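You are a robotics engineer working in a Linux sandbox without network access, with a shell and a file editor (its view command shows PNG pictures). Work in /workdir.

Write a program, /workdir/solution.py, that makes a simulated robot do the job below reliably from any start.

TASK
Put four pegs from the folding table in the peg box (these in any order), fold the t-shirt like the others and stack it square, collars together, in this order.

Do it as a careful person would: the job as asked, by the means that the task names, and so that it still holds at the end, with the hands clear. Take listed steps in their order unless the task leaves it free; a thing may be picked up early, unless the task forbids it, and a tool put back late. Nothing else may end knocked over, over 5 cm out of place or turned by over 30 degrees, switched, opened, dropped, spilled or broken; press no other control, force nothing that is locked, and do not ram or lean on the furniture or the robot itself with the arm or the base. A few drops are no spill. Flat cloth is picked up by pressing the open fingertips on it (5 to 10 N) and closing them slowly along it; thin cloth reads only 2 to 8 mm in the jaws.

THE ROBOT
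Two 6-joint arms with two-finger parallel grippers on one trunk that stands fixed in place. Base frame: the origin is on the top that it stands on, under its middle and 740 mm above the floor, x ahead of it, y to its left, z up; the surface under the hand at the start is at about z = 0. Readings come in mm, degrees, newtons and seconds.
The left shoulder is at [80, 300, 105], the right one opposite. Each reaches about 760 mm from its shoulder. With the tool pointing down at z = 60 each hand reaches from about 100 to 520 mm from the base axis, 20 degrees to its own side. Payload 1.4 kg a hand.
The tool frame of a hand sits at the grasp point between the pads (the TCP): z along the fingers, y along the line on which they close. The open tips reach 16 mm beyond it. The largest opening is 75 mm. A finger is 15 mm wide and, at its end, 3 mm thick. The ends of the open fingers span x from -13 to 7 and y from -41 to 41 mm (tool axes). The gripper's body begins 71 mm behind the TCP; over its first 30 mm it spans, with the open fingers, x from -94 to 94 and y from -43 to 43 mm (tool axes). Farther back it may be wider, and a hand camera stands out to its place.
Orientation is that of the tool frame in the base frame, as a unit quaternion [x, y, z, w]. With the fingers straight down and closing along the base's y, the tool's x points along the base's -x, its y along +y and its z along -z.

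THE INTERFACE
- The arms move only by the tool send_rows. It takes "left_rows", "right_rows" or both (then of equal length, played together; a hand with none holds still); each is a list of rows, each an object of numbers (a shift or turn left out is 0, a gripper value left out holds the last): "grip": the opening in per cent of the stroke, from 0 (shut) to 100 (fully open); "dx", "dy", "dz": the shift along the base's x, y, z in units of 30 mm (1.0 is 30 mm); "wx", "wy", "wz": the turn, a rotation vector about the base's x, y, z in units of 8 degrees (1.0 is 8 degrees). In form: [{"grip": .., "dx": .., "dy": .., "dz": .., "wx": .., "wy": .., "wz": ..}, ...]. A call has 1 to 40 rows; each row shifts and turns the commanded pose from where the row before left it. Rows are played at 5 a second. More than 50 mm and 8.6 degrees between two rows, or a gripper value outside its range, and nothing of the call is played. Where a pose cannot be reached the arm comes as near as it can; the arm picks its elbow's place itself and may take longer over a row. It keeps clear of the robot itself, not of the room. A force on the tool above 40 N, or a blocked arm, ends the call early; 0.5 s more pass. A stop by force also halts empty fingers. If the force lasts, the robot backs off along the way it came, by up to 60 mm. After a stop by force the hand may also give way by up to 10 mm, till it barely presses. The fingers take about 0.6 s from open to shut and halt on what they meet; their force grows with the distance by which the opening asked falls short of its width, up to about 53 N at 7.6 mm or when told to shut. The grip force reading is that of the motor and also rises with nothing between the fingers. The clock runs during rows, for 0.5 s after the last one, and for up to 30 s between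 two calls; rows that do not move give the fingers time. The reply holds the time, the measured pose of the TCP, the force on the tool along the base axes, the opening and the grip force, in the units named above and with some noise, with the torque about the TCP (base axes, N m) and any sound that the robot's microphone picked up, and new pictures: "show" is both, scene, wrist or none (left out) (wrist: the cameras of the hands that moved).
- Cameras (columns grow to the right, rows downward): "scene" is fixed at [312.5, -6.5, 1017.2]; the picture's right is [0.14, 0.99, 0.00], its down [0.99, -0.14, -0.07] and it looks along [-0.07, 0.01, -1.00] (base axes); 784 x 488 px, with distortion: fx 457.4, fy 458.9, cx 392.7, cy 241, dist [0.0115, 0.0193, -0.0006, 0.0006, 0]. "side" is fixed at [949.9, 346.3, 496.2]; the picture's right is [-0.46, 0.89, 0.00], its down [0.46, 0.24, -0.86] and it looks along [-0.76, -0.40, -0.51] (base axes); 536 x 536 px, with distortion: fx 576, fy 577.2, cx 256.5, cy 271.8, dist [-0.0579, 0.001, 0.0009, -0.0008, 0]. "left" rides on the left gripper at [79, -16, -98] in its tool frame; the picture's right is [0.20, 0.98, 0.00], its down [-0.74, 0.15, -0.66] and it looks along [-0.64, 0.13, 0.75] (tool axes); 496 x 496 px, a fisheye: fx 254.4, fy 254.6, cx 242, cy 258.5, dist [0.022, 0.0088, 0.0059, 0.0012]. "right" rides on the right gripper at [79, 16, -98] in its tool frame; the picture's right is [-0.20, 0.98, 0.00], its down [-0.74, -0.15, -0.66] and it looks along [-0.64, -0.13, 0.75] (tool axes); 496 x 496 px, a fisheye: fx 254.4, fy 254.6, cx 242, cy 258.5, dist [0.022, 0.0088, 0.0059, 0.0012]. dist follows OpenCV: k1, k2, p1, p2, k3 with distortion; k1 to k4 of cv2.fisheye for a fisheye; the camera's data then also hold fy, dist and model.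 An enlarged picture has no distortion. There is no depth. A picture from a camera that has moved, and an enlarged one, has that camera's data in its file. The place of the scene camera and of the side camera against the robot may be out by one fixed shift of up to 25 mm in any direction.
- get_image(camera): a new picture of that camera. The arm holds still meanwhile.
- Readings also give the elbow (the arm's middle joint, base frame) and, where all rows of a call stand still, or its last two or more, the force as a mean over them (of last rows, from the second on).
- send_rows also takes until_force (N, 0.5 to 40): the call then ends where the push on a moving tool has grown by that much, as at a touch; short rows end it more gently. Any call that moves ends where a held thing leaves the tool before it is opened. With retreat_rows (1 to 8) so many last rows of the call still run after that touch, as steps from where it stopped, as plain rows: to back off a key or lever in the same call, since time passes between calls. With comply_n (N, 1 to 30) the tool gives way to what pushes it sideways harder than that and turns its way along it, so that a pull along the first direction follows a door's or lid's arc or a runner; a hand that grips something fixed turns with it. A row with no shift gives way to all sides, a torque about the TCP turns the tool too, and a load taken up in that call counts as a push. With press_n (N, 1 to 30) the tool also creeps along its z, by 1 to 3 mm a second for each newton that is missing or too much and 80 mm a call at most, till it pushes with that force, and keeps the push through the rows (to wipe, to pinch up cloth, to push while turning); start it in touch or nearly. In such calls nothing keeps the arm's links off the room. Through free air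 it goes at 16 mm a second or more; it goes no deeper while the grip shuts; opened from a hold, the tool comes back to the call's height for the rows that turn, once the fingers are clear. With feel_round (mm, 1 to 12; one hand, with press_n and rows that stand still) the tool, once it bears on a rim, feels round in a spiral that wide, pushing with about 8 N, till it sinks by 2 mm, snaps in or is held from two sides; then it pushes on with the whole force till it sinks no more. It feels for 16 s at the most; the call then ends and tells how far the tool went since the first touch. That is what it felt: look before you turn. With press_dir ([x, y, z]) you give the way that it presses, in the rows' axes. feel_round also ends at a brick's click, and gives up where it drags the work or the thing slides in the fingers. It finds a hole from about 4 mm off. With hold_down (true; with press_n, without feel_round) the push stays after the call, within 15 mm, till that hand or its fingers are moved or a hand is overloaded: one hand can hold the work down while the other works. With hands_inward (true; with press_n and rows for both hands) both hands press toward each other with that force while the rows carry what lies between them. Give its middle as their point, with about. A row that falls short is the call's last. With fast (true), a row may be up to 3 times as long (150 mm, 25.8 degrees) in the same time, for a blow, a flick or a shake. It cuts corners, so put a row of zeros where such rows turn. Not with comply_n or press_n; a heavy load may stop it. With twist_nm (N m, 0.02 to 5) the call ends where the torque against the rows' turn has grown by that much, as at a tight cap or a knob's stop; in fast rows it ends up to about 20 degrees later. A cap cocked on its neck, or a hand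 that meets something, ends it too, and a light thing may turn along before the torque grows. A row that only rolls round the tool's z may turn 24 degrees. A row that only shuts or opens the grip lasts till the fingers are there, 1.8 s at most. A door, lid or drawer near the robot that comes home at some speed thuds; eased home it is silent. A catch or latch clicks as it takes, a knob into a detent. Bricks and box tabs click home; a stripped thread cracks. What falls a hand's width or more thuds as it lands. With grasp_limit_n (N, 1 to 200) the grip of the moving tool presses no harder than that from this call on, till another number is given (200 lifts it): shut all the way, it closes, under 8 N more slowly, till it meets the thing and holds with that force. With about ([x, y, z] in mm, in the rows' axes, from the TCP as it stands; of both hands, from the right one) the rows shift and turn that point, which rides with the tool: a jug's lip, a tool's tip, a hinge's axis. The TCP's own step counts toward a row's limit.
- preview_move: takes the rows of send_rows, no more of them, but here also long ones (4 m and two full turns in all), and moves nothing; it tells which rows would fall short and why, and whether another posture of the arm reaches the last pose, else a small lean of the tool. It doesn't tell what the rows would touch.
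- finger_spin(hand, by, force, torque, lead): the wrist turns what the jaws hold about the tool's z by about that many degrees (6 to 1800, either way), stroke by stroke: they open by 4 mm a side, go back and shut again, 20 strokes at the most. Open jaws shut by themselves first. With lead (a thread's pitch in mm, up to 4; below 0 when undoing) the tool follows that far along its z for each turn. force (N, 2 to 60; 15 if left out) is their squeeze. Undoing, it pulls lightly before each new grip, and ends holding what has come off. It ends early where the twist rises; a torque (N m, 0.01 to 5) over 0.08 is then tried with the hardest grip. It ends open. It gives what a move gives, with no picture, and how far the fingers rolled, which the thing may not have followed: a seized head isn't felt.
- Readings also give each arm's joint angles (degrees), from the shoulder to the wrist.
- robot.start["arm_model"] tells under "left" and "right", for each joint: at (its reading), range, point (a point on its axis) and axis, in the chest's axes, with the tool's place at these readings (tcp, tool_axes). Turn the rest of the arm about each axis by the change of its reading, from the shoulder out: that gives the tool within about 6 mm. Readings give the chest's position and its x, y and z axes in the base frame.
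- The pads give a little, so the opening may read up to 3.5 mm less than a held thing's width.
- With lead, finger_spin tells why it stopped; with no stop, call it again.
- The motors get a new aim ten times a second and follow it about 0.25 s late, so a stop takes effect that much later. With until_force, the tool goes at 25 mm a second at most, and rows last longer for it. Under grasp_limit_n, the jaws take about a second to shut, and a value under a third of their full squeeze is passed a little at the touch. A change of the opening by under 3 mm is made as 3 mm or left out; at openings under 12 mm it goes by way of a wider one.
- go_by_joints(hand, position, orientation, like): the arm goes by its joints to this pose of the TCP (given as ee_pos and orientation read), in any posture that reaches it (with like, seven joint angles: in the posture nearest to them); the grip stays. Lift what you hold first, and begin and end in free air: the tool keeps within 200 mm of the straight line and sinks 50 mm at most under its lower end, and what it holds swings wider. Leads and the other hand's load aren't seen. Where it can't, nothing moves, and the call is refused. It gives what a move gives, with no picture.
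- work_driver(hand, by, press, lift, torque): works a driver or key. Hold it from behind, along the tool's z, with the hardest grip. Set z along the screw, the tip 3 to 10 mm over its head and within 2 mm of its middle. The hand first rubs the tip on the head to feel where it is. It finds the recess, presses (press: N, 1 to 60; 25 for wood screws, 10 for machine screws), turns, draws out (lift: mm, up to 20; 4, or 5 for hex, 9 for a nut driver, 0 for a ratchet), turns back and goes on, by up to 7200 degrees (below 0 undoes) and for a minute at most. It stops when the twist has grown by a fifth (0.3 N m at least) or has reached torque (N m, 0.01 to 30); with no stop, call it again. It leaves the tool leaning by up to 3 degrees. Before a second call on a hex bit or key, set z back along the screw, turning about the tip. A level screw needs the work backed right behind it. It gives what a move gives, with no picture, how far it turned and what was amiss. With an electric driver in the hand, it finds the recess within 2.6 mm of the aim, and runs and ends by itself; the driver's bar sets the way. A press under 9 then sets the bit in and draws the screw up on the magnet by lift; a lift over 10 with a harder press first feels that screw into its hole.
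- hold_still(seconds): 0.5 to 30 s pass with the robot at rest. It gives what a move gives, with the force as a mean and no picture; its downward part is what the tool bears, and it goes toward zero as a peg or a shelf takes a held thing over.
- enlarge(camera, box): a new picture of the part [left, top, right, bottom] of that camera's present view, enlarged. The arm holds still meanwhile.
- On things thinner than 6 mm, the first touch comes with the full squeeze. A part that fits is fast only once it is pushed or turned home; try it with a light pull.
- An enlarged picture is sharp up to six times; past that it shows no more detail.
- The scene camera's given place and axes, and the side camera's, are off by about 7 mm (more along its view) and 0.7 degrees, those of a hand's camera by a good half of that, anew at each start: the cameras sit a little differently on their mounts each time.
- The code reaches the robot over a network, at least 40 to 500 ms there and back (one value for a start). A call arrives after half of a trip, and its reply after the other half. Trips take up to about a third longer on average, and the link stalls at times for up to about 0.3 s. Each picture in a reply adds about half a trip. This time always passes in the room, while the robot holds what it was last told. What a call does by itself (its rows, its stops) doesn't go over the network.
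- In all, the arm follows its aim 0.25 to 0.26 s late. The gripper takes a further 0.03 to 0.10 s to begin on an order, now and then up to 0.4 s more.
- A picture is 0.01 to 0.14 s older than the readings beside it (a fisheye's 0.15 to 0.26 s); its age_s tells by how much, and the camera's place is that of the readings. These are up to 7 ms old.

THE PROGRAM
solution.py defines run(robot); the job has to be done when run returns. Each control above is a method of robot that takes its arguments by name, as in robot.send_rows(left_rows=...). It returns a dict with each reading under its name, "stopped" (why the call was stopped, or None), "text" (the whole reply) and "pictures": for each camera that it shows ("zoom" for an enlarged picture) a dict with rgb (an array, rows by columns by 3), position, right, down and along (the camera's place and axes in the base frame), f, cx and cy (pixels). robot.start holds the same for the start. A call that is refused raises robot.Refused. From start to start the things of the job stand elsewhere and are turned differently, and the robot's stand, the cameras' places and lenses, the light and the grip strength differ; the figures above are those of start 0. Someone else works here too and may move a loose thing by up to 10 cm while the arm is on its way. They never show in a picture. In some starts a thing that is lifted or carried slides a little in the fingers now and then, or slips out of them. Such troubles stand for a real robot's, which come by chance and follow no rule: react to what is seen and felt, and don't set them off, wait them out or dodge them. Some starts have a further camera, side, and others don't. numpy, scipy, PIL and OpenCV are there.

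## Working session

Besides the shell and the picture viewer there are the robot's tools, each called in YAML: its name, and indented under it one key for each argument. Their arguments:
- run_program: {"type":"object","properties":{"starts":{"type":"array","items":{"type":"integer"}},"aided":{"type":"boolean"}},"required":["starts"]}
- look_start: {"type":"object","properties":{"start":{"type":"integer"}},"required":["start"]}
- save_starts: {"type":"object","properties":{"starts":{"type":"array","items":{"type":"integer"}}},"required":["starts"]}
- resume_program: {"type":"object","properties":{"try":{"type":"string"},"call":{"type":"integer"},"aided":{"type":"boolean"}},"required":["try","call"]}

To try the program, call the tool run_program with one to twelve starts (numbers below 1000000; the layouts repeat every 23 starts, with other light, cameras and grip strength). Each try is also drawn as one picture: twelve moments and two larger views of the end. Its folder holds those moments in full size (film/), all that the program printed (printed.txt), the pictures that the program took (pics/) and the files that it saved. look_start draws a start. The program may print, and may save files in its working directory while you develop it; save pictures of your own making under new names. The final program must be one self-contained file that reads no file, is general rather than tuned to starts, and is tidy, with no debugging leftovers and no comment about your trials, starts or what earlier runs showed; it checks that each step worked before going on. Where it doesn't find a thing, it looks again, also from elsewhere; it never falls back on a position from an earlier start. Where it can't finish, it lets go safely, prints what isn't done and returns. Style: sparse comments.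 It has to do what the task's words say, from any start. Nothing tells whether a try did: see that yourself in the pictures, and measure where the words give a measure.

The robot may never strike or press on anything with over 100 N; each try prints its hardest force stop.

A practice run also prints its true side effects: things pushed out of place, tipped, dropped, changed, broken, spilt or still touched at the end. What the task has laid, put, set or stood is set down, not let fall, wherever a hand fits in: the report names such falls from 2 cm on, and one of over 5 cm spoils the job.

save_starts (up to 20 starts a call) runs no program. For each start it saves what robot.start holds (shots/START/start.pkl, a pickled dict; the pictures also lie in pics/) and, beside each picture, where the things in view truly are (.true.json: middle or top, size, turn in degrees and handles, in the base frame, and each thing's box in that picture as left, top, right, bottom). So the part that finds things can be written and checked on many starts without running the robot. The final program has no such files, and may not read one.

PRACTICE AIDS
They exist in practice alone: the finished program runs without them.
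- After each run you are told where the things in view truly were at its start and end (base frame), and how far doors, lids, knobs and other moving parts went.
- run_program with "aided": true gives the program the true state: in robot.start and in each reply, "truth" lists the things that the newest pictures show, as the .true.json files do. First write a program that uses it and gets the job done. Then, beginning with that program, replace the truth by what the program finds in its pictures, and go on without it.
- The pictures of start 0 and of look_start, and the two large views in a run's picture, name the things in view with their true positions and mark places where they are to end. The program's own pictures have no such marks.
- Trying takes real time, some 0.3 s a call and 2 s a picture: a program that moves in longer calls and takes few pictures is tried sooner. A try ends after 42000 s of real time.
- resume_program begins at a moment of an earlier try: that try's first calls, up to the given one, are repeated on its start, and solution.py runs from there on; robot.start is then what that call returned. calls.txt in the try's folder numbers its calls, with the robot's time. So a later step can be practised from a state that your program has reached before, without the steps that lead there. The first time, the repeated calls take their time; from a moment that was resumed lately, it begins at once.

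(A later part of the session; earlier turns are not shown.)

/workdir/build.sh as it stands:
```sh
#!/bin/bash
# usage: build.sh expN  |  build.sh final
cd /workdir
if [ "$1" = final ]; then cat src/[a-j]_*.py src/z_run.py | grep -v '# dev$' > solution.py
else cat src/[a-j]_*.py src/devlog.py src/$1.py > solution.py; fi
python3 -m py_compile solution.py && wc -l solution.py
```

```bash
cd /workdir && ./build.sh exp11 && rm -rf src_018 && cp -r src src_018
```

```text
2113 solution.py
```

run_program:
  starts: [69,70,71,72,73,75,76,77,82,87,88,90]
  aided: true

```text
start 69: the program ran to its end; ended at 354 s after 227 calls; force stops 0; side effects: none; picture: runs/018_start69/film.png
truly, at the start (base frame, mm): peg middle [189.0, 29.0, 8.0], turned 142.0 degrees; peg box inside top [347.0, -200.0, 5.0], turned 114.0 degrees; peg middle [554.0, -69.0, 8.0], turned -40.0 degrees; peg middle [578.0, 158.0, 8.0], turned -72.0 degrees; peg middle [144.0, -233.0, 8.0], turned -85.0 degrees; blue t-shirt middle [329.0, 135.0, 32.0], its own corners (two of the hem, then the upper outer ends) [[345.0, 146.0, 21.0], [324.0, 149.0, 1.0], [315.0, 74.0, 1.0], [295.0, 238.0, 7.0]], the middle of its top edge [266.0, 134.0, 1.0], 19% lying open; folded yellow t-shirt middle [452.0, 347.0, 31.0], turned 84.0 degrees; folded red t-shirt middle [442.0, 361.0, 10.0], turned 81.0 degrees; peg box middle [347.0, -200.0, 20.0], turned 114.0 degrees
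truly, at the end (base frame, mm): peg middle [39.0, -140.0, 13.0], turned -178.0 degrees; peg box inside top [40.0, -121.0, 5.0], turned -179.0 degrees; peg middle [38.0, -101.0, 13.0], turned 1.0 degrees; peg middle [23.0, -119.0, 29.0], turned -131.0 degrees; peg middle [60.0, -123.0, 29.0], turned 46.0 degrees; blue t-shirt middle [347.0, -1.0, 9.0], its own corners (two of the hem, then the upper outer ends) [[283.0, 66.0, 36.0], [479.0, 239.0, 4.0], [247.0, 3.0, 11.0], [392.0, -256.0, 6.0]], the middle of its top edge [203.0, -77.0, 2.0], 57% lying open
time

start 70: the program ran to its end; ended at 712 s after 320 calls; force stops 0; side effects: none; picture: runs/018_start70/film.png
truly, at the start (base frame, mm): peg middle [186.0, -4.0, 8.0], turned -70.0 degrees; peg box inside top [407.0, -224.0, 5.0], turned 155.0 degrees; peg middle [537.0, -288.0, 8.0], turned -113.0 degrees; peg middle [237.0, -40.0, 8.0], turned -87.0 degrees; peg middle [274.0, 111.0, 8.0], turned 100.0 degrees; blue t-shirt middle [443.0, 140.0, 32.0], its own corners (two of the hem, then the upper outer ends) [[461.0, 147.0, 21.0], [441.0, 154.0, 1.0], [420.0, 81.0, 1.0], [427.0, 246.0, 7.0]], the middle of its top edge [381.0, 148.0, 1.0], 19% lying open; folded yellow t-shirt middle [358.0, 371.0, 31.0], turned 69.0 degrees; peg box middle [407.0, -224.0, 20.0], turned 155.0 degrees; folded red t-shirt middle [352.0, 378.0, 10.0], turned 66.0 degrees
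truly, at the end (base frame, mm): peg middle [29.0, -144.0, 13.0], turned -175.0 degrees; peg box inside top [25.0, -125.0, 5.0], turned -174.0 degrees; peg middle [20.0, -107.0, 13.0], turned -174.0 degrees; peg middle [9.0, -125.0, 29.0], turned -124.0 degrees; peg middle [45.0, -124.0, 29.0], turned 54.0 degrees; blue t-shirt middle [221.0, -20.0, 28.0], its own corners (two of the hem, then the upper outer ends) [[215.0, -34.0, 1.0], [284.0, 37.0, 2.0], [246.0, 38.0, 1.0], [169.0, -68.0, 1.0]], the middle of its top edge [265.0, -11.0, 2.0], 20% lying open; folded yellow t-shirt middle [365.0, 378.0, 31.0], turned 74.0 degrees; folded red t-shirt middle [362.0, 385.0, 10.0], turned 72.0 degrees
time

start 71: the program ran to its end; ended at 341 s after 152 calls; force stops 0; side effects: none; picture: runs/018_start71/film.png
truly, at the start (base frame, mm): peg middle [596.0, 15.0, 8.0], turned -105.0 degrees; peg box inside top [157.0, -148.0, 5.0], turned 161.0 degrees; peg middle [453.0, -97.0, 8.0], turned 24.0 degrees; peg middle [353.0, -66.0, 8.0], turned 59.0 degrees; peg middle [515.0, -178.0, 8.0], turned 97.0 degrees; blue t-shirt middle [387.0, 179.0, 32.0], its own corners (two of the hem, then the upper outer ends) [[401.0, 193.0, 21.0], [380.0, 191.0, 1.0], [391.0, 116.0, 1.0], [327.0, 268.0, 7.0]], the middle of its top edge [328.0, 160.0, 1.0], 19% lying open; folded yellow t-shirt middle [491.0, 451.0, 31.0], turned 87.0 degrees; folded red t-shirt middle [482.0, 463.0, 10.0], turned 84.0 degrees; peg box middle [157.0, -148.0, 20.0], turned 161.0 degrees
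truly, at the end (base frame, mm): peg middle [40.0, -144.0, 13.0], turned 1.0 degrees; peg box inside top [39.0, -123.0, 5.0], turned -179.0 degrees; peg middle [34.0, -105.0, 13.0], turned 1.0 degrees; peg middle [21.0, -123.0, 29.0], turned 52.0 degrees; peg middle [55.0, -128.0, 29.0], turned -131.0 degrees; blue t-shirt middle [264.0, -24.0, 6.0], its own corners (two of the hem, then the upper outer ends) [[198.0, 225.0, 2.0], [400.0, 156.0, 11.0], [399.0, -197.0, 4.0], [371.0, -67.0, 8.0]], the middle of its top edge [186.0, -228.0, 10.0], 59% lying open; folded yellow t-shirt middle [491.0, 451.0, 31.0], turned 87.0 degrees; folded red t-shirt middle [482.0, 463.0, 10.0], turned 84.0 degrees
time

start 72: the program ran to its end; ended at 344 s after 187 calls; force stops 1, the hardest at 40 N; side effects: none; picture: runs/018_start72/film.png
truly, at the start (base frame, mm): peg middle [48.0, -126.0, 8.0], turned -125.0 degrees; peg box inside top [529.0, -313.0, 5.0], turned 118.0 degrees; peg middle [446.0, -174.0, 8.0], turned 176.0 degrees; peg middle [359.0, -321.0, 8.0], turned -109.0 degrees; peg middle [598.0, 89.0, 8.0], turned -99.0 degrees; blue t-shirt middle [323.0, 28.0, 32.0], its own corners (two of the hem, then the upper outer ends) [[342.0, 33.0, 21.0], [323.0, 42.0, 1.0], [294.0, -28.0, 1.0], [318.0, 135.0, 7.0]], the middle of its top edge [262.0, 42.0, 1.0], 19% lying open; folded yellow t-shirt middle [361.0, 296.0, 31.0], turned 74.0 degrees; folded red t-shirt middle [354.0, 307.0, 10.0], turned 72.0 degrees; peg box middle [529.0, -313.0, 20.0], turned 118.0 degrees
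truly, at the end (base frame, mm): peg middle [28.0, -139.0, 13.0], turned 179.0 degrees; peg box inside top [29.0, -123.0, 5.0], turned 178.0 degrees; peg middle [29.0, -101.0, 13.0], turned -3.0 degrees; peg middle [15.0, -114.0, 29.0], turned -137.0 degrees; peg middle [49.0, -118.0, 29.0], turned -135.0 degrees; blue t-shirt middle [353.0, 20.0, 14.0], its own corners (two of the hem, then the upper outer ends) [[389.0, 4.0, 5.0], [478.0, 188.0, 4.0], [377.0, 58.0, 1.0], [155.0, -29.0, 1.0]], the middle of its top edge [311.0, -118.0, 2.0], 41% lying open; folded yellow t-shirt middle [359.0, 297.0, 31.0], turned 75.0 degrees; folded red t-shirt middle [354.0, 307.0, 10.0], turned 71.0 degrees
time

start 73: the program ran to its end; ended at 723 s after 341 calls; force stops 1, the hardest at 40 N; side effects: none; picture: runs/018_start73/film.png
truly, at the start (base frame, mm): peg middle [287.0, -275.0, 8.0], turned 127.0 degrees; peg box inside top [248.0, 8.0, 5.0], turned 121.0 degrees; peg middle [490.0, -218.0, 8.0], turned -20.0 degrees; peg middle [422.0, 99.0, 8.0], turned -76.0 degrees; peg middle [391.0, -265.0, 8.0], turned -149.0 degrees; blue t-shirt middle [465.0, -107.0, 33.0], its own corners (two of the hem, then the upper outer ends) [[474.0, -125.0, 21.0], [479.0, -104.0, 1.0], [405.0, -90.0, 1.0], [569.0, -79.0, 7.0]], the middle of its top edge [467.0, -44.0, 1.0], 20% lying open; peg box middle [248.0, 8.0, 20.0], turned 121.0 degrees; folded yellow t-shirt middle [681.0, -121.0, 31.0], turned -20.0 degrees; folded red t-shirt middle [689.0, -115.0, 10.0], turned -23.0 degrees
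truly, at the end (base frame, mm): peg middle [234.0, 0.0, 13.0], turned -59.0 degrees; peg box inside top [249.0, 11.0, 5.0], turned 121.0 degrees; peg middle [266.0, 18.0, 13.0], turned -59.0 degrees; peg middle [239.0, 25.0, 29.0], turned 169.0 degrees; peg middle [254.0, -3.0, 29.0], turned -10.0 degrees; blue t-shirt middle [676.0, -126.0, 53.0], its own corners (two of the hem, then the upper outer ends) [[686.0, -75.0, 52.0], [731.0, -61.0, 54.0], [722.0, -109.0, 55.0], [684.0, -46.0, 45.0]], the middle of its top edge [723.0, -15.0, 43.0], 32% lying open

start 75: the program ran to its end; ended at 578 s after 281 calls; force stops 0; side effects: tee pile was pushed out of place; tee pile was pushed out of place; picture: runs/018_start75/film.png
truly, at the start (base frame, mm): peg middle [481.0, -453.0, 8.0], turned -8.0 degrees; peg box inside top [330.0, -231.0, 5.0], turned -18.0 degrees; peg middle [535.0, -223.0, 8.0], turned -99.0 degrees; peg middle [570.0, -400.0, 8.0], turned -8.0 degrees; peg middle [287.0, -455.0, 8.0], turned 75.0 degrees; blue t-shirt middle [365.0, -1.0, 32.0], its own corners (two of the hem, then the upper outer ends) [[385.0, 1.0, 21.0], [367.0, 14.0, 1.0], [327.0, -51.0, 1.0], [377.0, 106.0, 7.0]], the middle of its top edge [307.0, 24.0, 1.0], 20% lying open; folded yellow t-shirt middle [395.0, 228.0, 31.0], turned 97.0 degrees; folded red t-shirt middle [381.0, 230.0, 10.0], turned 94.0 degrees; peg box middle [330.0, -231.0, 20.0], turned -18.0 degrees
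truly, at the end (base frame, mm): peg middle [34.0, -148.0, 13.0], turned 2.0 degrees; peg box inside top [32.0, -125.0, 5.0], turned 1.0 degrees; peg middle [28.0, -106.0, 13.0], turned 2.0 degrees; peg middle [9.0, -130.0, 29.0], turned 48.0 degrees; peg middle [45.0, -129.0, 29.0], turned 49.0 degrees; blue t-shirt middle [330.0, -46.0, 6.0], its own corners (two of the hem, then the upper outer ends) [[497.0, -242.0, 2.0], [564.0, 74.0, 5.0], [289.0, 198.0, 6.0], [178.0, -257.0, 6.0]], the middle of its top edge [319.0, -52.0, 6.0], 73% lying open; folded red t-shirt middle [406.0, 343.0, 10.0], turned 78.0 degrees
time
the pile is not back in its place

start 76: the program ran to its end; ended at 373 s after 169 calls; force stops 0; side effects: none; picture: runs/018_start76/film.png
truly, at the start (base frame, mm): peg middle [214.0, -38.0, 8.0], turned -163.0 degrees; peg box inside top [325.0, -224.0, 5.0], turned -10.0 degrees; peg middle [546.0, 54.0, 8.0], turned -114.0 degrees; peg middle [175.0, -221.0, 8.0], turned 77.0 degrees; peg middle [485.0, -95.0, 8.0], turned -164.0 degrees; blue t-shirt middle [358.0, 107.0, 32.0], its own corners (two of the hem, then the upper outer ends) [[374.0, 118.0, 21.0], [353.0, 120.0, 1.0], [347.0, 45.0, 1.0], [319.0, 207.0, 7.0]], the middle of its top edge [296.0, 101.0, 1.0], 20% lying open; peg box middle [325.0, -224.0, 20.0], turned -10.0 degrees; folded yellow t-shirt middle [416.0, 447.0, 31.0], turned 90.0 degrees; folded red t-shirt middle [405.0, 455.0, 10.0], turned 88.0 degrees
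truly, at the end (base frame, mm): peg middle [39.0, -142.0, 13.0], turned -1.0 degrees; peg box inside top [38.0, -124.0, 5.0], turned 0.0 degrees; peg middle [36.0, -105.0, 13.0], turned -179.0 degrees; peg middle [19.0, -127.0, 29.0], turned -124.0 degrees; peg middle [52.0, -129.0, 29.0], turned -134.0 degrees; blue t-shirt middle [341.0, -4.0, 13.0], its own corners (two of the hem, then the upper outer ends) [[468.0, -244.0, 14.0], [300.0, -47.0, 32.0], [219.0, 182.0, 12.0], [248.0, -43.0, 1.0]], the middle of its top edge [261.0, 92.0, 2.0], 41% lying open; folded yellow t-shirt middle [416.0, 447.0, 31.0], turned 90.0 degrees; folded red t-shirt middle [405.0, 455.0, 10.0], turned 88.0 degrees
time

start 77: the program ran to its end; ended at 792 s after 383 calls; force stops 2, the hardest at 40 N; side effects: tee pile was pushed out of place; picture: runs/018_start77/film.png
truly, at the start (base frame, mm): peg middle [180.0, -117.0, 8.0], turned -127.0 degrees; peg box inside top [182.0, 40.0, 5.0], turned 23.0 degrees; peg middle [229.0, 241.0, 8.0], turned -106.0 degrees; peg middle [304.0, -251.0, 8.0], turned -21.0 degrees; peg middle [537.0, -281.0, 8.0], turned -81.0 degrees; blue t-shirt middle [489.0, -122.0, 32.0], its own corners (two of the hem, then the upper outer ends) [[498.0, -139.0, 21.0], [502.0, -118.0, 1.0], [427.0, -108.0, 1.0], [591.0, -90.0, 7.0]], the middle of its top edge [487.0, -60.0, 1.0], 19% lying open; peg box middle [182.0, 40.0, 20.0], turned 23.0 degrees; folded yellow t-shirt middle [710.0, -77.0, 31.0], turned -30.0 degrees; folded red t-shirt middle [717.0, -73.0, 10.0], turned -33.0 degrees
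truly, at the end (base frame, mm): peg middle [179.0, 32.0, 13.0], turned -156.0 degrees; peg box inside top [172.0, 43.0, 5.0], turned 23.0 degrees; peg middle [159.0, 60.0, 13.0], turned -157.0 degrees; peg middle [156.0, 36.0, 29.0], turned 74.0 degrees; peg middle [189.0, 53.0, 29.0], turned -111.0 degrees; blue t-shirt middle [780.0, -64.0, 51.0], its own corners (two of the hem, then the upper outer ends) [[786.0, 30.0, 48.0], [836.0, 9.0, 50.0], [858.0, -2.0, 52.0], [726.0, 23.0, 52.0]], the middle of its top edge [838.0, 25.0, 44.0], 30% lying open
the pile is not back in its place

start 82: the program ran to its end; ended at 475 s after 269 calls; force stops 0; side effects: tee pile was pushed out of place; picture: runs/018_start82/film.png
truly, at the start (base frame, mm): peg middle [561.0, 28.0, 8.0], turned -163.0 degrees; peg box inside top [453.0, -420.0, 5.0], turned 73.0 degrees; peg middle [218.0, -246.0, 8.0], turned 29.0 degrees; peg middle [251.0, -353.0, 8.0], turned -21.0 degrees; peg middle [149.0, -409.0, 8.0], turned 160.0 degrees; blue t-shirt middle [420.0, -86.0, 32.0], its own corners (two of the hem, then the upper outer ends) [[438.0, -80.0, 21.0], [419.0, -72.0, 1.0], [393.0, -143.0, 1.0], [410.0, 20.0, 7.0]], the middle of its top edge [358.0, -74.0, 1.0], 20% lying open; folded yellow t-shirt middle [367.0, 257.0, 31.0], turned 86.0 degrees; folded red t-shirt middle [357.0, 269.0, 10.0], turned 83.0 degrees; peg box middle [453.0, -420.0, 20.0], turned 73.0 degrees
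truly, at the end (base frame, mm): peg middle [32.0, -133.0, 13.0], turned -176.0 degrees; peg box inside top [36.0, -113.0, 5.0], turned 0.0 degrees; peg middle [34.0, -93.0, 13.0], turned -1.0 degrees; peg middle [11.0, -111.0, 29.0], turned 56.0 degrees; peg middle [54.0, -107.0, 29.0], turned 43.0 degrees; blue t-shirt middle [259.0, -41.0, 14.0], its own corners (two of the hem, then the upper outer ends) [[178.0, -84.0, 13.0], [190.0, -7.0, 13.0], [200.0, -59.0, 11.0], [271.0, -60.0, 14.0]], the middle of its top edge [134.0, -54.0, 2.0], 29% lying open; folded yellow t-shirt middle [378.0, 326.0, 31.0], turned 76.0 degrees; folded red t-shirt middle [363.0, 332.0, 10.0], turned 82.0 degrees
the pile was lost from sight
the pile was lost from sight

start 87: the program ran to its end; ended at 370 s after 179 calls; force stops 0; side effects: none; picture: runs/018_start87/film.png
truly, at the start (base frame, mm): peg middle [258.0, -232.0, 8.0], turned -55.0 degrees; peg box inside top [398.0, -243.0, 5.0], turned 11.0 degrees; peg middle [179.0, -170.0, 8.0], turned -61.0 degrees; peg middle [447.0, 170.0, 8.0], turned -54.0 degrees; peg middle [418.0, -62.0, 8.0], turned -117.0 degrees; blue t-shirt middle [267.0, 164.0, 32.0], its own corners (two of the hem, then the upper outer ends) [[279.0, 179.0, 21.0], [258.0, 176.0, 1.0], [274.0, 102.0, 1.0], [202.0, 250.0, 7.0]], the middle of its top edge [208.0, 142.0, 1.0], 20% lying open; peg box middle [398.0, -243.0, 20.0], turned 11.0 degrees; folded yellow t-shirt middle [314.0, 374.0, 31.0], turned 92.0 degrees; folded red t-shirt middle [302.0, 381.0, 10.0], turned 90.0 degrees
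truly, at the end (base frame, mm): peg middle [28.0, -144.0, 13.0], turned -3.0 degrees; peg box inside top [30.0, -122.0, 5.0], turned -3.0 degrees; peg middle [29.0, -104.0, 13.0], turned 177.0 degrees; peg middle [11.0, -119.0, 29.0], turned -133.0 degrees; peg middle [47.0, -120.0, 29.0], turned 46.0 degrees; blue t-shirt middle [315.0, -36.0, 6.0], its own corners (two of the hem, then the upper outer ends) [[110.0, -145.0, 29.0], [100.0, 44.0, 31.0], [422.0, -44.0, 29.0], [444.0, -171.0, 17.0]], the middle of its top edge [515.0, -19.0, 2.0], 71% lying open; folded yellow t-shirt middle [315.0, 376.0, 31.0], turned 91.0 degrees; folded red t-shirt middle [303.0, 381.0, 10.0], turned 90.0 degrees
time

start 88: the program ran to its end; ended at 742 s after 371 calls; force stops 2, the hardest at 40 N; side effects: none; picture: runs/018_start88/film.png
truly, at the start (base frame, mm): peg middle [143.0, -108.0, 8.0], turned 178.0 degrees; peg box inside top [147.0, 118.0, 5.0], turned -162.0 degrees; peg middle [314.0, -187.0, 8.0], turned 67.0 degrees; peg middle [453.0, 156.0, 8.0], turned -123.0 degrees; peg middle [116.0, -190.0, 8.0], turned -109.0 degrees; blue t-shirt middle [460.0, -86.0, 32.0], its own corners (two of the hem, then the upper outer ends) [[474.0, -100.0, 21.0], [472.0, -79.0, 1.0], [397.0, -88.0, 1.0], [550.0, -29.0, 7.0]], the middle of its top edge [443.0, -26.0, 1.0], 20% lying open; peg box middle [147.0, 118.0, 20.0], turned -162.0 degrees; folded yellow t-shirt middle [720.0, -133.0, 31.0], turned 11.0 degrees; folded red t-shirt middle [719.0, -119.0, 10.0], turned 9.0 degrees
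truly, at the end (base frame, mm): peg middle [150.0, 103.0, 13.0], turned -161.0 degrees; peg box inside top [142.0, 118.0, 5.0], turned -160.0 degrees; peg middle [123.0, 139.0, 13.0], turned -159.0 degrees; peg middle [120.0, 113.0, 29.0], turned -107.0 degrees; peg middle [167.0, 137.0, 23.0], turned 61.0 degrees; blue t-shirt middle [725.0, -103.0, 54.0], its own corners (two of the hem, then the upper outer ends) [[675.0, -28.0, 53.0], [758.0, -42.0, 43.0], [768.0, -21.0, 49.0], [682.0, -34.0, 61.0]], the middle of its top edge [714.0, -18.0, 51.0], 28% lying open

start 90: the program ran to its end; ended at 370 s after 199 calls; force stops 0; side effects: none; picture: runs/018_start90/film.png
truly, at the start (base frame, mm): peg middle [49.0, -122.0, 8.0], turned 69.0 degrees; peg box inside top [464.0, -279.0, 5.0], turned -151.0 degrees; peg middle [605.0, -342.0, 8.0], turned 108.0 degrees; peg middle [278.0, -205.0, 8.0], turned 60.0 degrees; peg middle [299.0, -89.0, 8.0], turned -47.0 degrees; blue t-shirt middle [418.0, 51.0, 32.0], its own corners (two of the hem, then the upper outer ends) [[437.0, 53.0, 21.0], [420.0, 66.0, 1.0], [380.0, 1.0, 1.0], [430.0, 158.0, 7.0]], the middle of its top edge [360.0, 76.0, 1.0], 19% lying open; folded yellow t-shirt middle [469.0, 274.0, 31.0], turned 111.0 degrees; folded red t-shirt middle [456.0, 276.0, 10.0], turned 108.0 degrees; peg box middle [464.0, -279.0, 20.0], turned -151.0 degrees
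truly, at the end (base frame, mm): peg middle [31.0, -97.0, 13.0], turned -2.0 degrees; peg box inside top [32.0, -118.0, 5.0], turned 180.0 degrees; peg middle [28.0, -119.0, 13.0], turned 7.0 degrees; peg middle [54.0, -133.0, 13.0], turned -170.0 degrees; peg middle [15.0, -116.0, 29.0], turned 44.0 degrees; blue t-shirt middle [394.0, -42.0, 6.0], its own corners (two of the hem, then the upper outer ends) [[158.0, -160.0, 2.0], [191.0, 12.0, 20.0], [494.0, 36.0, 15.0], [522.0, -151.0, 13.0]], the middle of its top edge [591.0, -35.0, 2.0], 70% lying open
time
```

```bash
cd /workdir; ls; ls runs | tail -20; wc -l src/*.py
```

```text
__pycache__
build.sh
old
pics
runs
shots
sim
solution.py
src
src_009
src_010
src_011
src_015
src_016
src_017
src_018
start0
tmp
017_start52
017_start53
017_start54
017_start59
017_start64
017_start65
017_start67
017_start68
018_start69
018_start70
018_start71
018_start72
018_start73
018_start75
018_start76
018_start77
018_start82
018_start87
018_start88
018_start90
   260 src/a_kin.py
   186 src/b_rig.py
   208 src/c_view.py
   147 src/d_things.py
    75 src/devlog.py
   311 src/e_pegs.py
    37 src/exp10.py
    23 src/exp11.py
    14 src/exp5.py
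    51 src/exp6.py
    62 src/exp7.py
    59 src/exp8.py
    33 src/exp9.py
   129 src/f_shirt.py
   330 src/g_cloth.py
   109 src/h_fold.py
   203 src/i_pile.py
   132 src/j_stack.py
  2369 total
```

```bash
cd /workdir; cat src/a_kin.py src/b_rig.py
```

```text
"""Puts the pegs in their box, then spreads, folds and stacks the t-shirt."""
import contextlib
import itertools
import math

import cv2
import numpy as np
from scipy import ndimage, optimize
from scipy.spatial.transform import Rotation as Rot

HANDS = ('left', 'right')
SIDE = {'left': 1.0, 'right': -1.0}
OTHER = {'left': 'right', 'right': 'left'}
UP = np.array([0.0, 0.0, 1.0])


class Failed(Exception):
    """A step that could not be completed."""


def unit(v):
    v = np.asarray(v, float)
    return v / max(np.linalg.norm(v), 1e-9)


def dist(a, b):
    return float(np.linalg.norm(np.asarray(a, float) - np.asarray(b, float)))


def at(p, z):
    return np.array([p[0], p[1], z], float)


def heading(v):
    return math.degrees(math.atan2(v[1], v[0]))


def way(deg):
    return np.array([math.cos(math.radians(deg)), math.sin(math.radians(deg))])


def wrap(deg, period=360.0):
    return (deg + period / 2) % period - period / 2


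def rot_z(deg):
    c, s = way(deg)
    return np.array([[c, -s, 0], [s, c, 0], [0, 0, 1]])


def rot_y(deg):
    c, s = way(deg)
    return np.array([[c, 0, s], [0, 1, 0], [-s, 0, c]])


def rot_x(deg):
    c, s = way(deg)
    return np.array([[1, 0, 0], [0, c, -s], [0, s, c]])


def rotation(vector):
    return cv2.Rodrigues(np.radians(np.asarray(vector, float)))[0]


def turn_between(A, B):
    return Rot.from_matrix(B @ A.T).as_rotvec(degrees=True)


def waypoint(p, z, yaw=0.0, lean=(0.0, 0.0)):
    """[x, y, z, yaw, lean x, lean y]: the jaws close across the yaw, the fingers point along the lean."""
    return np.array([p[0], p[1], z, yaw, lean[0], lean[1]], float)


def raised(w, z):
    return waypoint(w, z, w[3], w[4:])


def moved(w, start, goal):
    """A waypoint that rides along from one pose (centre, heading) to another."""
    spin = rot_z(goal[1] - start[1])[:2, :2]
    return waypoint(goal[0] + spin @ (w[:2] - start[0]), w[2], w[3] + goal[1] - start[1], spin @ w[4:])


def attitude(w):
    toward = heading(w[4:])
    return rot_z(toward) @ rot_y(180 - math.hypot(w[4], w[5])) @ rot_z(toward - w[3])


def tip_drop(w, opening):
    """How far the lowest point of the fingertips lies under the TCP."""
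    down = -attitude(w)[2]
    return 16 * down[2] + 6 * abs(down[0]) + (opening / 2 + 2) * abs(down[1])


def fingertips(w, opening):
    return w[:3] + np.array([(0, opening / 2 + 2, 16), (0, -opening / 2 - 2, 16)]) @ attitude(w).T


class Arm:
    """Kinematics of one arm, with the measured errors of its joints, its camera mount and its place."""
    UPPER, FORE, WRIST, BEND = 264.1, 252.2, 74.1, 13.76
    TOOL = np.array([44.0, 0.0, 166.2])
    LOW = np.array([-148.0, -88, 30, -88, 2, -118])
    HIGH = np.array([173.0, 118, 175, 88, 178, 118])
    GRIPPER = np.array([(-44, 0, -130), *itertools.product((-72, -44, -16), (-22, 22), [-88]), (0, 0, -45), (0, 0, -15),
                        (0, 0, 8), (85, -17, -105), (50, -10, -115)], float)
    FINGERS = np.array([(x, y, z) for z, back, half in ((-20, -33, 9), (-40, -50, 13), (-60, -80, 17)) for x in (7, back) for y in (-half, half)])
    SHELL = np.vstack([FINGERS, list(itertools.product((-94, -67, -40, -12, 15), (-43, 0, 43), (-71, -101))),
                       (79, -16, -98) + 17 * np.vstack([np.eye(3), -np.eye(3)])])
    RADII = np.array([42] * 4 + [47] * 4 + [40] * 7 + [44] * 2 + [35] + [20] * 6 + [16, 14, 10, 19, 10], float)

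    def __init__(self, hand):
        self.side = SIDE[hand]
        self.base = np.array([60.0, 300.0 * self.side])
        self.errors = np.zeros(18)
        self.fence = np.array([2000.0, 2000.0])

    def joints(self, p, R):
        w = p - R @ self.TOOL - at(self.base, 105.0)
        az = math.atan2(w[1], w[0])
        out = np.array([math.cos(az), math.sin(az), 0.0])
        z = R[:, 2]
        pitch = (math.atan2(z @ out, z[2]) + 1) % (2 * math.pi) - 1
        swing = math.asin(max(-1.0, min(1.0, z[1] * out[0] - z[0] * out[1])))
        r = math.hypot(w[0], w[1]) - 20 - self.WRIST * math.sin(pitch)
        h = w[2] - self.WRIST * math.cos(pitch)
        c = max(-1.0, min(1.0, (r * r + h * h - self.UPPER ** 2 - self.FORE ** 2) / (2 * self.UPPER * self.FORE)))
        elbow = math.acos(c)
        q2 = math.degrees(math.atan2(r, h) - math.atan2(self.FORE * math.sin(elbow), self.UPPER + self.FORE * c))
        q3 = math.degrees(elbow) + self.BEND
        x0 = out * math.cos(pitch) - UP * math.sin(pitch)
        roll = math.atan2(-R[:, 1] @ x0, R[:, 0] @ x0)
        return np.array([-self.side * math.degrees(az), q2, q3, math.degrees(pitch) - q2 - q3,
                         90 + self.side * math.degrees(swing), -self.side * math.degrees(roll)])

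    def links(self, q):
        """Upper arm, forearm and wrist link as (up, out) vectors."""
        return np.array([self.UPPER * way(q[1]), self.FORE * way(q[1] + q[2] - self.BEND), self.WRIST * way(sum(q[1:4]))])

    def pose(self, q):
        up, out = self.links(q).sum(0)
        az = -self.side * q[0]
        R = rot_z(az) @ rot_y(sum(q[1:4])) @ rot_x(self.side * (90 - q[4])) @ rot_z(-self.side * q[5])
        return at(self.base + (20 + out) * way(az), 105 + up) + R @ self.TOOL, R

    def slack(self, q):
        """True less read joint angles: fixed offsets, and sag that grows with the lever."""
        levers = np.cumsum((self.links(q)[:, 1] * (1, 1, 1.8))[::-1])[::-1]
        slack = self.errors[:6].copy()
        slack[1:4] += self.errors[6:9] * (levers - (300, 150, 60)) / 300
        return slack

    def true_pose(self, p, R):
        q = self.joints(p, R)
        nominal, true = self.pose(q), self.pose(q + self.slack(q))
        return p + true[0] - nominal[0] + self.errors[15:], true[1] @ nominal[1].T @ R

    def order(self, w):
        """The pose to command so that the tool truly comes to a waypoint."""
        q = self.joints(w[:3] - self.errors[15:], attitude(w))
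        return self.pose(q - self.slack(q - self.slack(q)))

    def margin(self, w):
        q = self.joints(w[:3] - self.errors[15:], attitude(w))
        if q[2] < self.BEND + 1:
            return -99.0
        q = q - self.slack(q)
        return min((q - self.LOW).min(), (self.HIGH - q).min())

    def spheres(self, w):
        """Centres of the balls of RADII that stand for the arm at a waypoint."""
        p, R = self.order(w)
        q = self.joints(p, R)
        elbow, wrist, head = np.cumsum(self.links(q), 0)
        knee, motor = elbow + 60 * way(q[1] + q[2] - 90), way(sum(q[1:4]) - 90)
        up, out = np.array([*np.linspace((0, 0), elbow, 6)[1:5], elbow, elbow, knee, knee, *np.linspace(knee, wrist, 7)[1:],
                            head, head + 30 * motor, head + 58 * motor]).T
        aside = np.r_[[0] * 4, [-22, 22] * 2, [0] * 9]
        arm = np.c_[self.base + np.c_[20 + out, aside] @ rot_z(self.side * q[0])[:2, :2], 105 + up]
        return np.vstack([arm, p + self.GRIPPER * (1, self.side, 1) @ R.T])

    def shell(self, w):
        """Points on the gripper's body and camera."""
        return w[:3] + self.SHELL * (1, self.side, 1) @ attitude(w).T

    def sweep(self, path):
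        """The arm's spheres at the waypoints of a path and between them."""
        path = np.atleast_2d(path)
        halves = np.repeat(path, 2, 0)
        return np.array([self.spheres(self.within(w)) for w in (halves[1:] + halves[:-1]) / 2])

    def off_fence(self, points):
        """The distance from the corner, beyond the table's left end, in which the chair stands."""
        return np.linalg.norm(np.maximum(self.fence - points[..., :2], 0), axis=-1)

    def chair_room(self, spheres):
        return (np.hypot(self.off_fence(spheres), np.maximum(spheres[..., 2] - 350, 0)) - self.RADII).min()

    def room(self, spheres):
        """How far the arm stays off the trunk, its own foot and the chair."""
        def off(place, top):
            return np.hypot(np.linalg.norm(spheres[..., :2] - place, axis=-1), np.maximum(spheres[..., 2] - top, 0)) - self.RADII

        return min(off(0, 900).min() - 20, off(0, 60).min() - 56, off(self.base, 120)[..., -len(self.GRIPPER):].min() - 75,
                   self.chair_room(spheres))

    def radial(self, p):
        return heading(p[:2] - self.base)

    def span(self, p):
        return dist(p[:2], self.base)

    def fitted(self, w, room=3.0):
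        """The waypoint, leaned outward as far as the arm needs; None if out of reach."""
        out = np.r_[0, 0, 0, 0, unit(w[:2] - self.base)]
        for extra in range(0, 130, 3):
            if self.margin(w + extra * out) > room:
                return w + extra * out
        return None

    def within(self, w, room=3.0):
        """The nearest waypoint that the arm can take."""
        w = np.array(w, float)
        for _ in range(25):
            fit = self.fitted(w, room)
            if fit is not None:
                return fit
            w[:3] += 15 * unit(at(self.base + 380 * unit(w[:2] - self.base), 200) - w[:3])
            w[3] += np.clip(self.radial(w) - w[3], -4, 4)
        return w

    def yaws(self, p, closing):
        """The yaws within the wrist's range with which the jaws close along a heading."""
        az = self.radial(p)
        roll = wrap(closing + 90 - az, 180)
        return [az + r for r in (roll, roll - math.copysign(180, roll)) if abs(r) < 112]

    def describe(self, p, R):
        lean = math.degrees(math.acos(max(-1.0, min(1.0, -R[2, 2])))) * unit(R[:2, 2])
        flat = attitude(waypoint(p, 0, 0, lean)).T @ R
        az = self.radial(p)
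        return waypoint(p, p[2], az + wrap(-heading(flat[:, 0]) - az), lean)

    def route(self, start, end, height):
        """Up, round the arm's own base and over to above the end; drawn in where it passes the chair."""
        start, end = raised(start, max(start[2], height)), raised(end, max(end[2], height))
        for shares, widest in ((np.linspace(0, 1, 5), 9999), ((0, 0, 0.5, 1, 1), 270)):
            path = [start + t * (end - start) for t in shares]
            for w, t in zip(path[1:4], shares[1:]):
                span = min(self.span(start) + t * (self.span(end) - self.span(start)), widest)
                w[:2] = self.base + span * way(self.radial(start) + t * (self.radial(end) - self.radial(start)))
            gaps = self.off_fence(np.array(path))
            if gaps.min() > 260 or self.chair_room(self.sweep(path[1:4])) > min(30, self.chair_room(self.sweep(path)[[0, -1]])):
                break
        return path


def gaps_between(one, other):
    """The distance between both arms at each moment for which their spheres are given."""
    return (np.linalg.norm(one[..., None, :] - other[..., None, :, :], axis=-1) - Arm.RADII - Arm.RADII[:, None]).min((-1, -2))


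class Rig:
    """Plays paths of true waypoints as rows and keeps track of the commanded poses."""

    def __init__(self, robot):
        self.robot = robot
        self.last = robot.start
        self.arms = {hand: Arm(hand) for hand in HANDS}
        self.aim, self.sent = {}, {}
        self.scene_error = np.zeros(6)
        self.homes = {hand: self.reading(hand) for hand in HANDS}
        for hand in HANDS:
            self.sync(hand)

    def call(self, name, **args):
        reply = getattr(self.robot, name)(**args)
        if 'left_ee_pos' in reply:
            self.last = reply
        return reply

    def reading(self, hand):
        return np.array(self.last[hand + '_ee_pos'], float), Rot.from_quat(self.last[hand + '_orientation']).as_matrix()

    def pos(self, hand):
        return self.arms[hand].true_pose(*self.reading(hand))[0]

    def width(self, hand):
        return float(self.last[hand + '_width'])

    def sync(self, hand, pose=None):
        self.sent[hand] = pose or self.reading(hand)
        self.aim[hand] = self.arms[hand].describe(*self.arms[hand].true_pose(*self.sent[hand]))

    def here(self, hand, z=None, shift=(0.0, 0.0)):
        w = self.aim[hand]
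        return waypoint(w[:2] + shift, w[2] if z is None else z, w[3], w[4:])

    def track(self, paths, speeds):
        """Cuts paths with equally many waypoints into rows; also tells the row at which each leg begins."""
        knots = {h: [self.aim[h]] + [self.arms[h].within(w) for w in np.atleast_2d(p)] for h, p in paths.items()}
        track = {h: [k[0]] for h, k in knots.items()}
        lead, begins = next(iter(paths)), []
        for i, speed in enumerate(np.broadcast_to(speeds, len(knots[lead]) - 1)):
            begins.append(len(track[lead]) - 1)
            limit = (135.0, 23.0) if speed > 230 else (47.0, 8.0)
            count = max(self.steps(k[i], k[i + 1], speed / 5, min(limit[1], max(8.0, speed / 22))) for k in knots.values())
            for j in range(1, count + 1):
                goal = {h: self.arms[h].within(k[i] + (k[i + 1] - k[i]) * j / count, 1.5) for h, k in knots.items()}
                parts = max(self.steps(track[h][-1], goal[h], *limit) for h in knots)
                for h in knots:
                    track[h] += list(np.linspace(track[h][-1], goal[h], parts + 1)[1:])
        return {h: t[1:] for h, t in track.items()}, begins

    @staticmethod
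    def steps(a, b, length, angle):
        turn = max(np.linalg.norm(turn_between(attitude(a), attitude(b))), abs(b[3] - a[3]))
        return max(1, math.ceil(max(dist(a[:3], b[:3]) / length, turn / angle)))

    def rows(self, hand, poses):
        rows = []
        for (p, R), (q, S) in zip([self.sent[hand]] + poses, poses):
            values = np.r_[(q - p) / 30, turn_between(R, S) / 8]
            rows.append(dict(zip(('dx', 'dy', 'dz', 'wx', 'wy', 'wz'), map(float, values))))
        return rows

    def move(self, paths, speed=230.0, opening=None, rest=0, **options):
        """Follows the paths; speed and opening (mm) may be given per leg. Returns whether all rows ran."""
        track, begins = self.track(paths, speed)
        orders = {row: w for row, w in zip(begins, opening if isinstance(opening, list) else [opening]) if w is not None}
        return self.play({h: t + t[-1:] * rest for h, t in track.items()}, orders, **options)

    def play(self, track, orders, **options):
        poses = {h: [self.arms[h].order(w) for w in t] for h, t in track.items()}
        rows = {h: self.rows(h, p) for h, p in poses.items()}
        for hand, (i, opening) in itertools.product(rows, orders.items()):
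            rows[hand][i]['grip'] = float(np.clip(opening / 0.75, 0, 100))
        sizes = np.array([[math.hypot(r['dx'], r['dy'], r['dz']) * 30 / 49.8, math.hypot(r['wx'], r['wy'], r['wz']) * 8 / 8.55]
                          for hand_rows in rows.values() for r in hand_rows])
        if sizes.max() > 1:
            options['fast'] = True
        for first in range(0, len(sizes) // len(rows), 40):
            reply = self.call('send_rows', **{h + '_rows': r[first:first + 40] for h, r in rows.items()}, **options)
            cut_short = bool(reply.get('stopped')) or 'approached as far' in reply.get('text', '')
            for hand in rows:
                last = min(first + 40, len(rows[hand])) - 1
                self.aim[hand], self.sent[hand] = track[hand][last], poses[hand][last]
                if cut_short:
                    self.sync(hand)
            if cut_short:
                return False
        return True

    def jaws(self, hand, opening, **options):
        return self.move({hand: self.here(hand)}, opening=opening, **options)

    def ways(self, goals, height=150.0):
        """Plans for going to the goals, the best first: high or low, the hands together or one after the other."""
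        found = []
        for heights in itertools.product((height, 85.0), repeat=len(goals)):
            paths = {h: self.arms[h].route(self.aim[h], w, z) + [w] for (h, w), z in zip(goals.items(), heights)}
            swept = {h: self.arms[h].sweep([self.aim[h]] + paths.get(h, [])) for h in HANDS}
            plans = [([paths], gaps_between(*swept.values()))]
            for one, other in itertools.permutations(goals, 2):
                gaps = np.r_[gaps_between(swept[one], swept[other][0]), gaps_between(swept[one][-1], swept[other])]
                plans.append(([{one: paths[one]}, {other: paths[other]}], gaps))
            found += [(np.sum(np.maximum(18 - gaps, 0) ** 2) + 30 * len(plan) + 20 * heights.count(85.0), plan) for plan, gaps in plans]
        return [plan for _, plan in sorted(found, key=lambda option: option[0])]

    def travel(self, goals, height=150.0, **options):
        """Goes over everything on the table to the goals."""
        for attempt in range(5):
            plans = self.ways(goals, height)
            if all(self.move(paths, speed=430, **options) for paths in plans[attempt % len(plans)]):
                return True
        return False

    def park(self, hands=HANDS):
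        goals = {h: waypoint((112, 590 * SIDE[h]), 200, 80 * SIDE[h]) for h in hands}
        goals = {h: w for h, w in goals.items() if dist(self.aim[h][:3], w[:3]) > 25}
        if goals:
            self.travel(goals, rest=1)
        for hand in goals:
            if dist(self.reading(hand)[0], self.sent[hand][0]) > 5:
                self.sync(hand)

    def can_follow(self, paths):
        """Whether the arms, coming from where they are, take these waypoints without meeting the robot or the chair."""
        if any(self.arms[h].chair_room(self.arms[h].sweep(path)) < 0 for h, path in paths.items()):
            return False
        track = {hand: [self.aim[hand]] for hand in paths}
        for leg in self.ways({h: path[0] for h, path in paths.items()})[0] + [paths]:
            count = len(next(iter(leg.values())))
            for hand in paths:
                track[hand] += list(leg.get(hand, track[hand][-1:] * count))
        rows = {h + '_rows': self.rows(h, [self.arms[h].order(self.arms[h].within(w)) for w in t[1:]]) for h, t in track.items()}
        try:
            return 'fall short' not in self.call('preview_move', **rows)['text']
        except self.robot.Refused:
            return False

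    def scene_view(self, region=None):
        """A picture of the scene camera, enlarged to a region's corners where those are given."""
        picture = self.robot.start['pictures']['scene']
        if region is not None:
            pixels = View(picture).moved(self.scene_error).pixels(np.c_[region, np.zeros(len(region))])
            size = np.array(picture['rgb'].shape[1::-1]) - 1
            box = np.r_[np.clip(pixels.min(0), 0, size - 80), np.clip(pixels.max(0), 80, size)]
            picture = self.call('enlarge', camera='scene', box=[int(v) for v in box])['pictures']['zoom']
        else:
            picture = self.call('get_image', camera='scene')['pictures']['scene']
        return View(picture).moved(self.scene_error)

    def wrist_view(self, hand):
        picture = self.call('get_image', camera=hand)['pictures'][hand]
        view = View(picture)
        view.hide_gripper(*self.reading(hand), self.width(hand))
        return view.on_arm(self.arms[hand], *self.reading(hand))

    def peek(self, point, radius, hands=HANDS):
        """A wrist picture of a round patch of the table, from as straight above as an arm can manage."""
        ring = np.array([at(point + radius * way(a), 20) for a in range(0, 360, 30)])
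        options = []
        for hand in hands:
            arm, picture = self.arms[hand], self.robot.start['pictures'][hand]
            p, R = self.homes[hand]
            lens = View(picture)
            lens.hide_gripper(p, R, 0)
            az = arm.radial(point)
            for back, z, roll in itertools.product(range(-120, 281, 50), (160, 230, 300), (0, 45, -45, 90, -90)):
                w = arm.fitted(waypoint(point - back * way(az), z, az + roll))
                if w is None or arm.span(point) - back < 210 or dist(w[:2], (0, 0)) < 200:
                    continue
                if arm.off_fence(w) < 260 and arm.chair_room(arm.sweep(w)) < 20:
                    continue
                turn = attitude(w) @ R.T
                view = View(picture, w[:3] + turn @ (lens.place - p), turn @ lens.axes)
                u, v = np.clip(view.pixels(ring), 0, len(lens.clear) - 1).astype(int).T
                missed = np.mean((lens.clear[v, u] == 0) | (np.minimum(u, v) < 8) | (np.maximum(u, v) > len(lens.clear) - 9))
                options.append((np.sum((ring - view.place) ** 2, 1).max() / view.place[2] ** 1.5 * (1 + 12 * missed), hand, w))
        if not options:
            return None
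        _, hand, w = min(options, key=lambda option: option[0])
        self.park([OTHER[hand]])
        self.travel({hand: w}, opening=0, rest=1)
        return self.wrist_view(hand)
```

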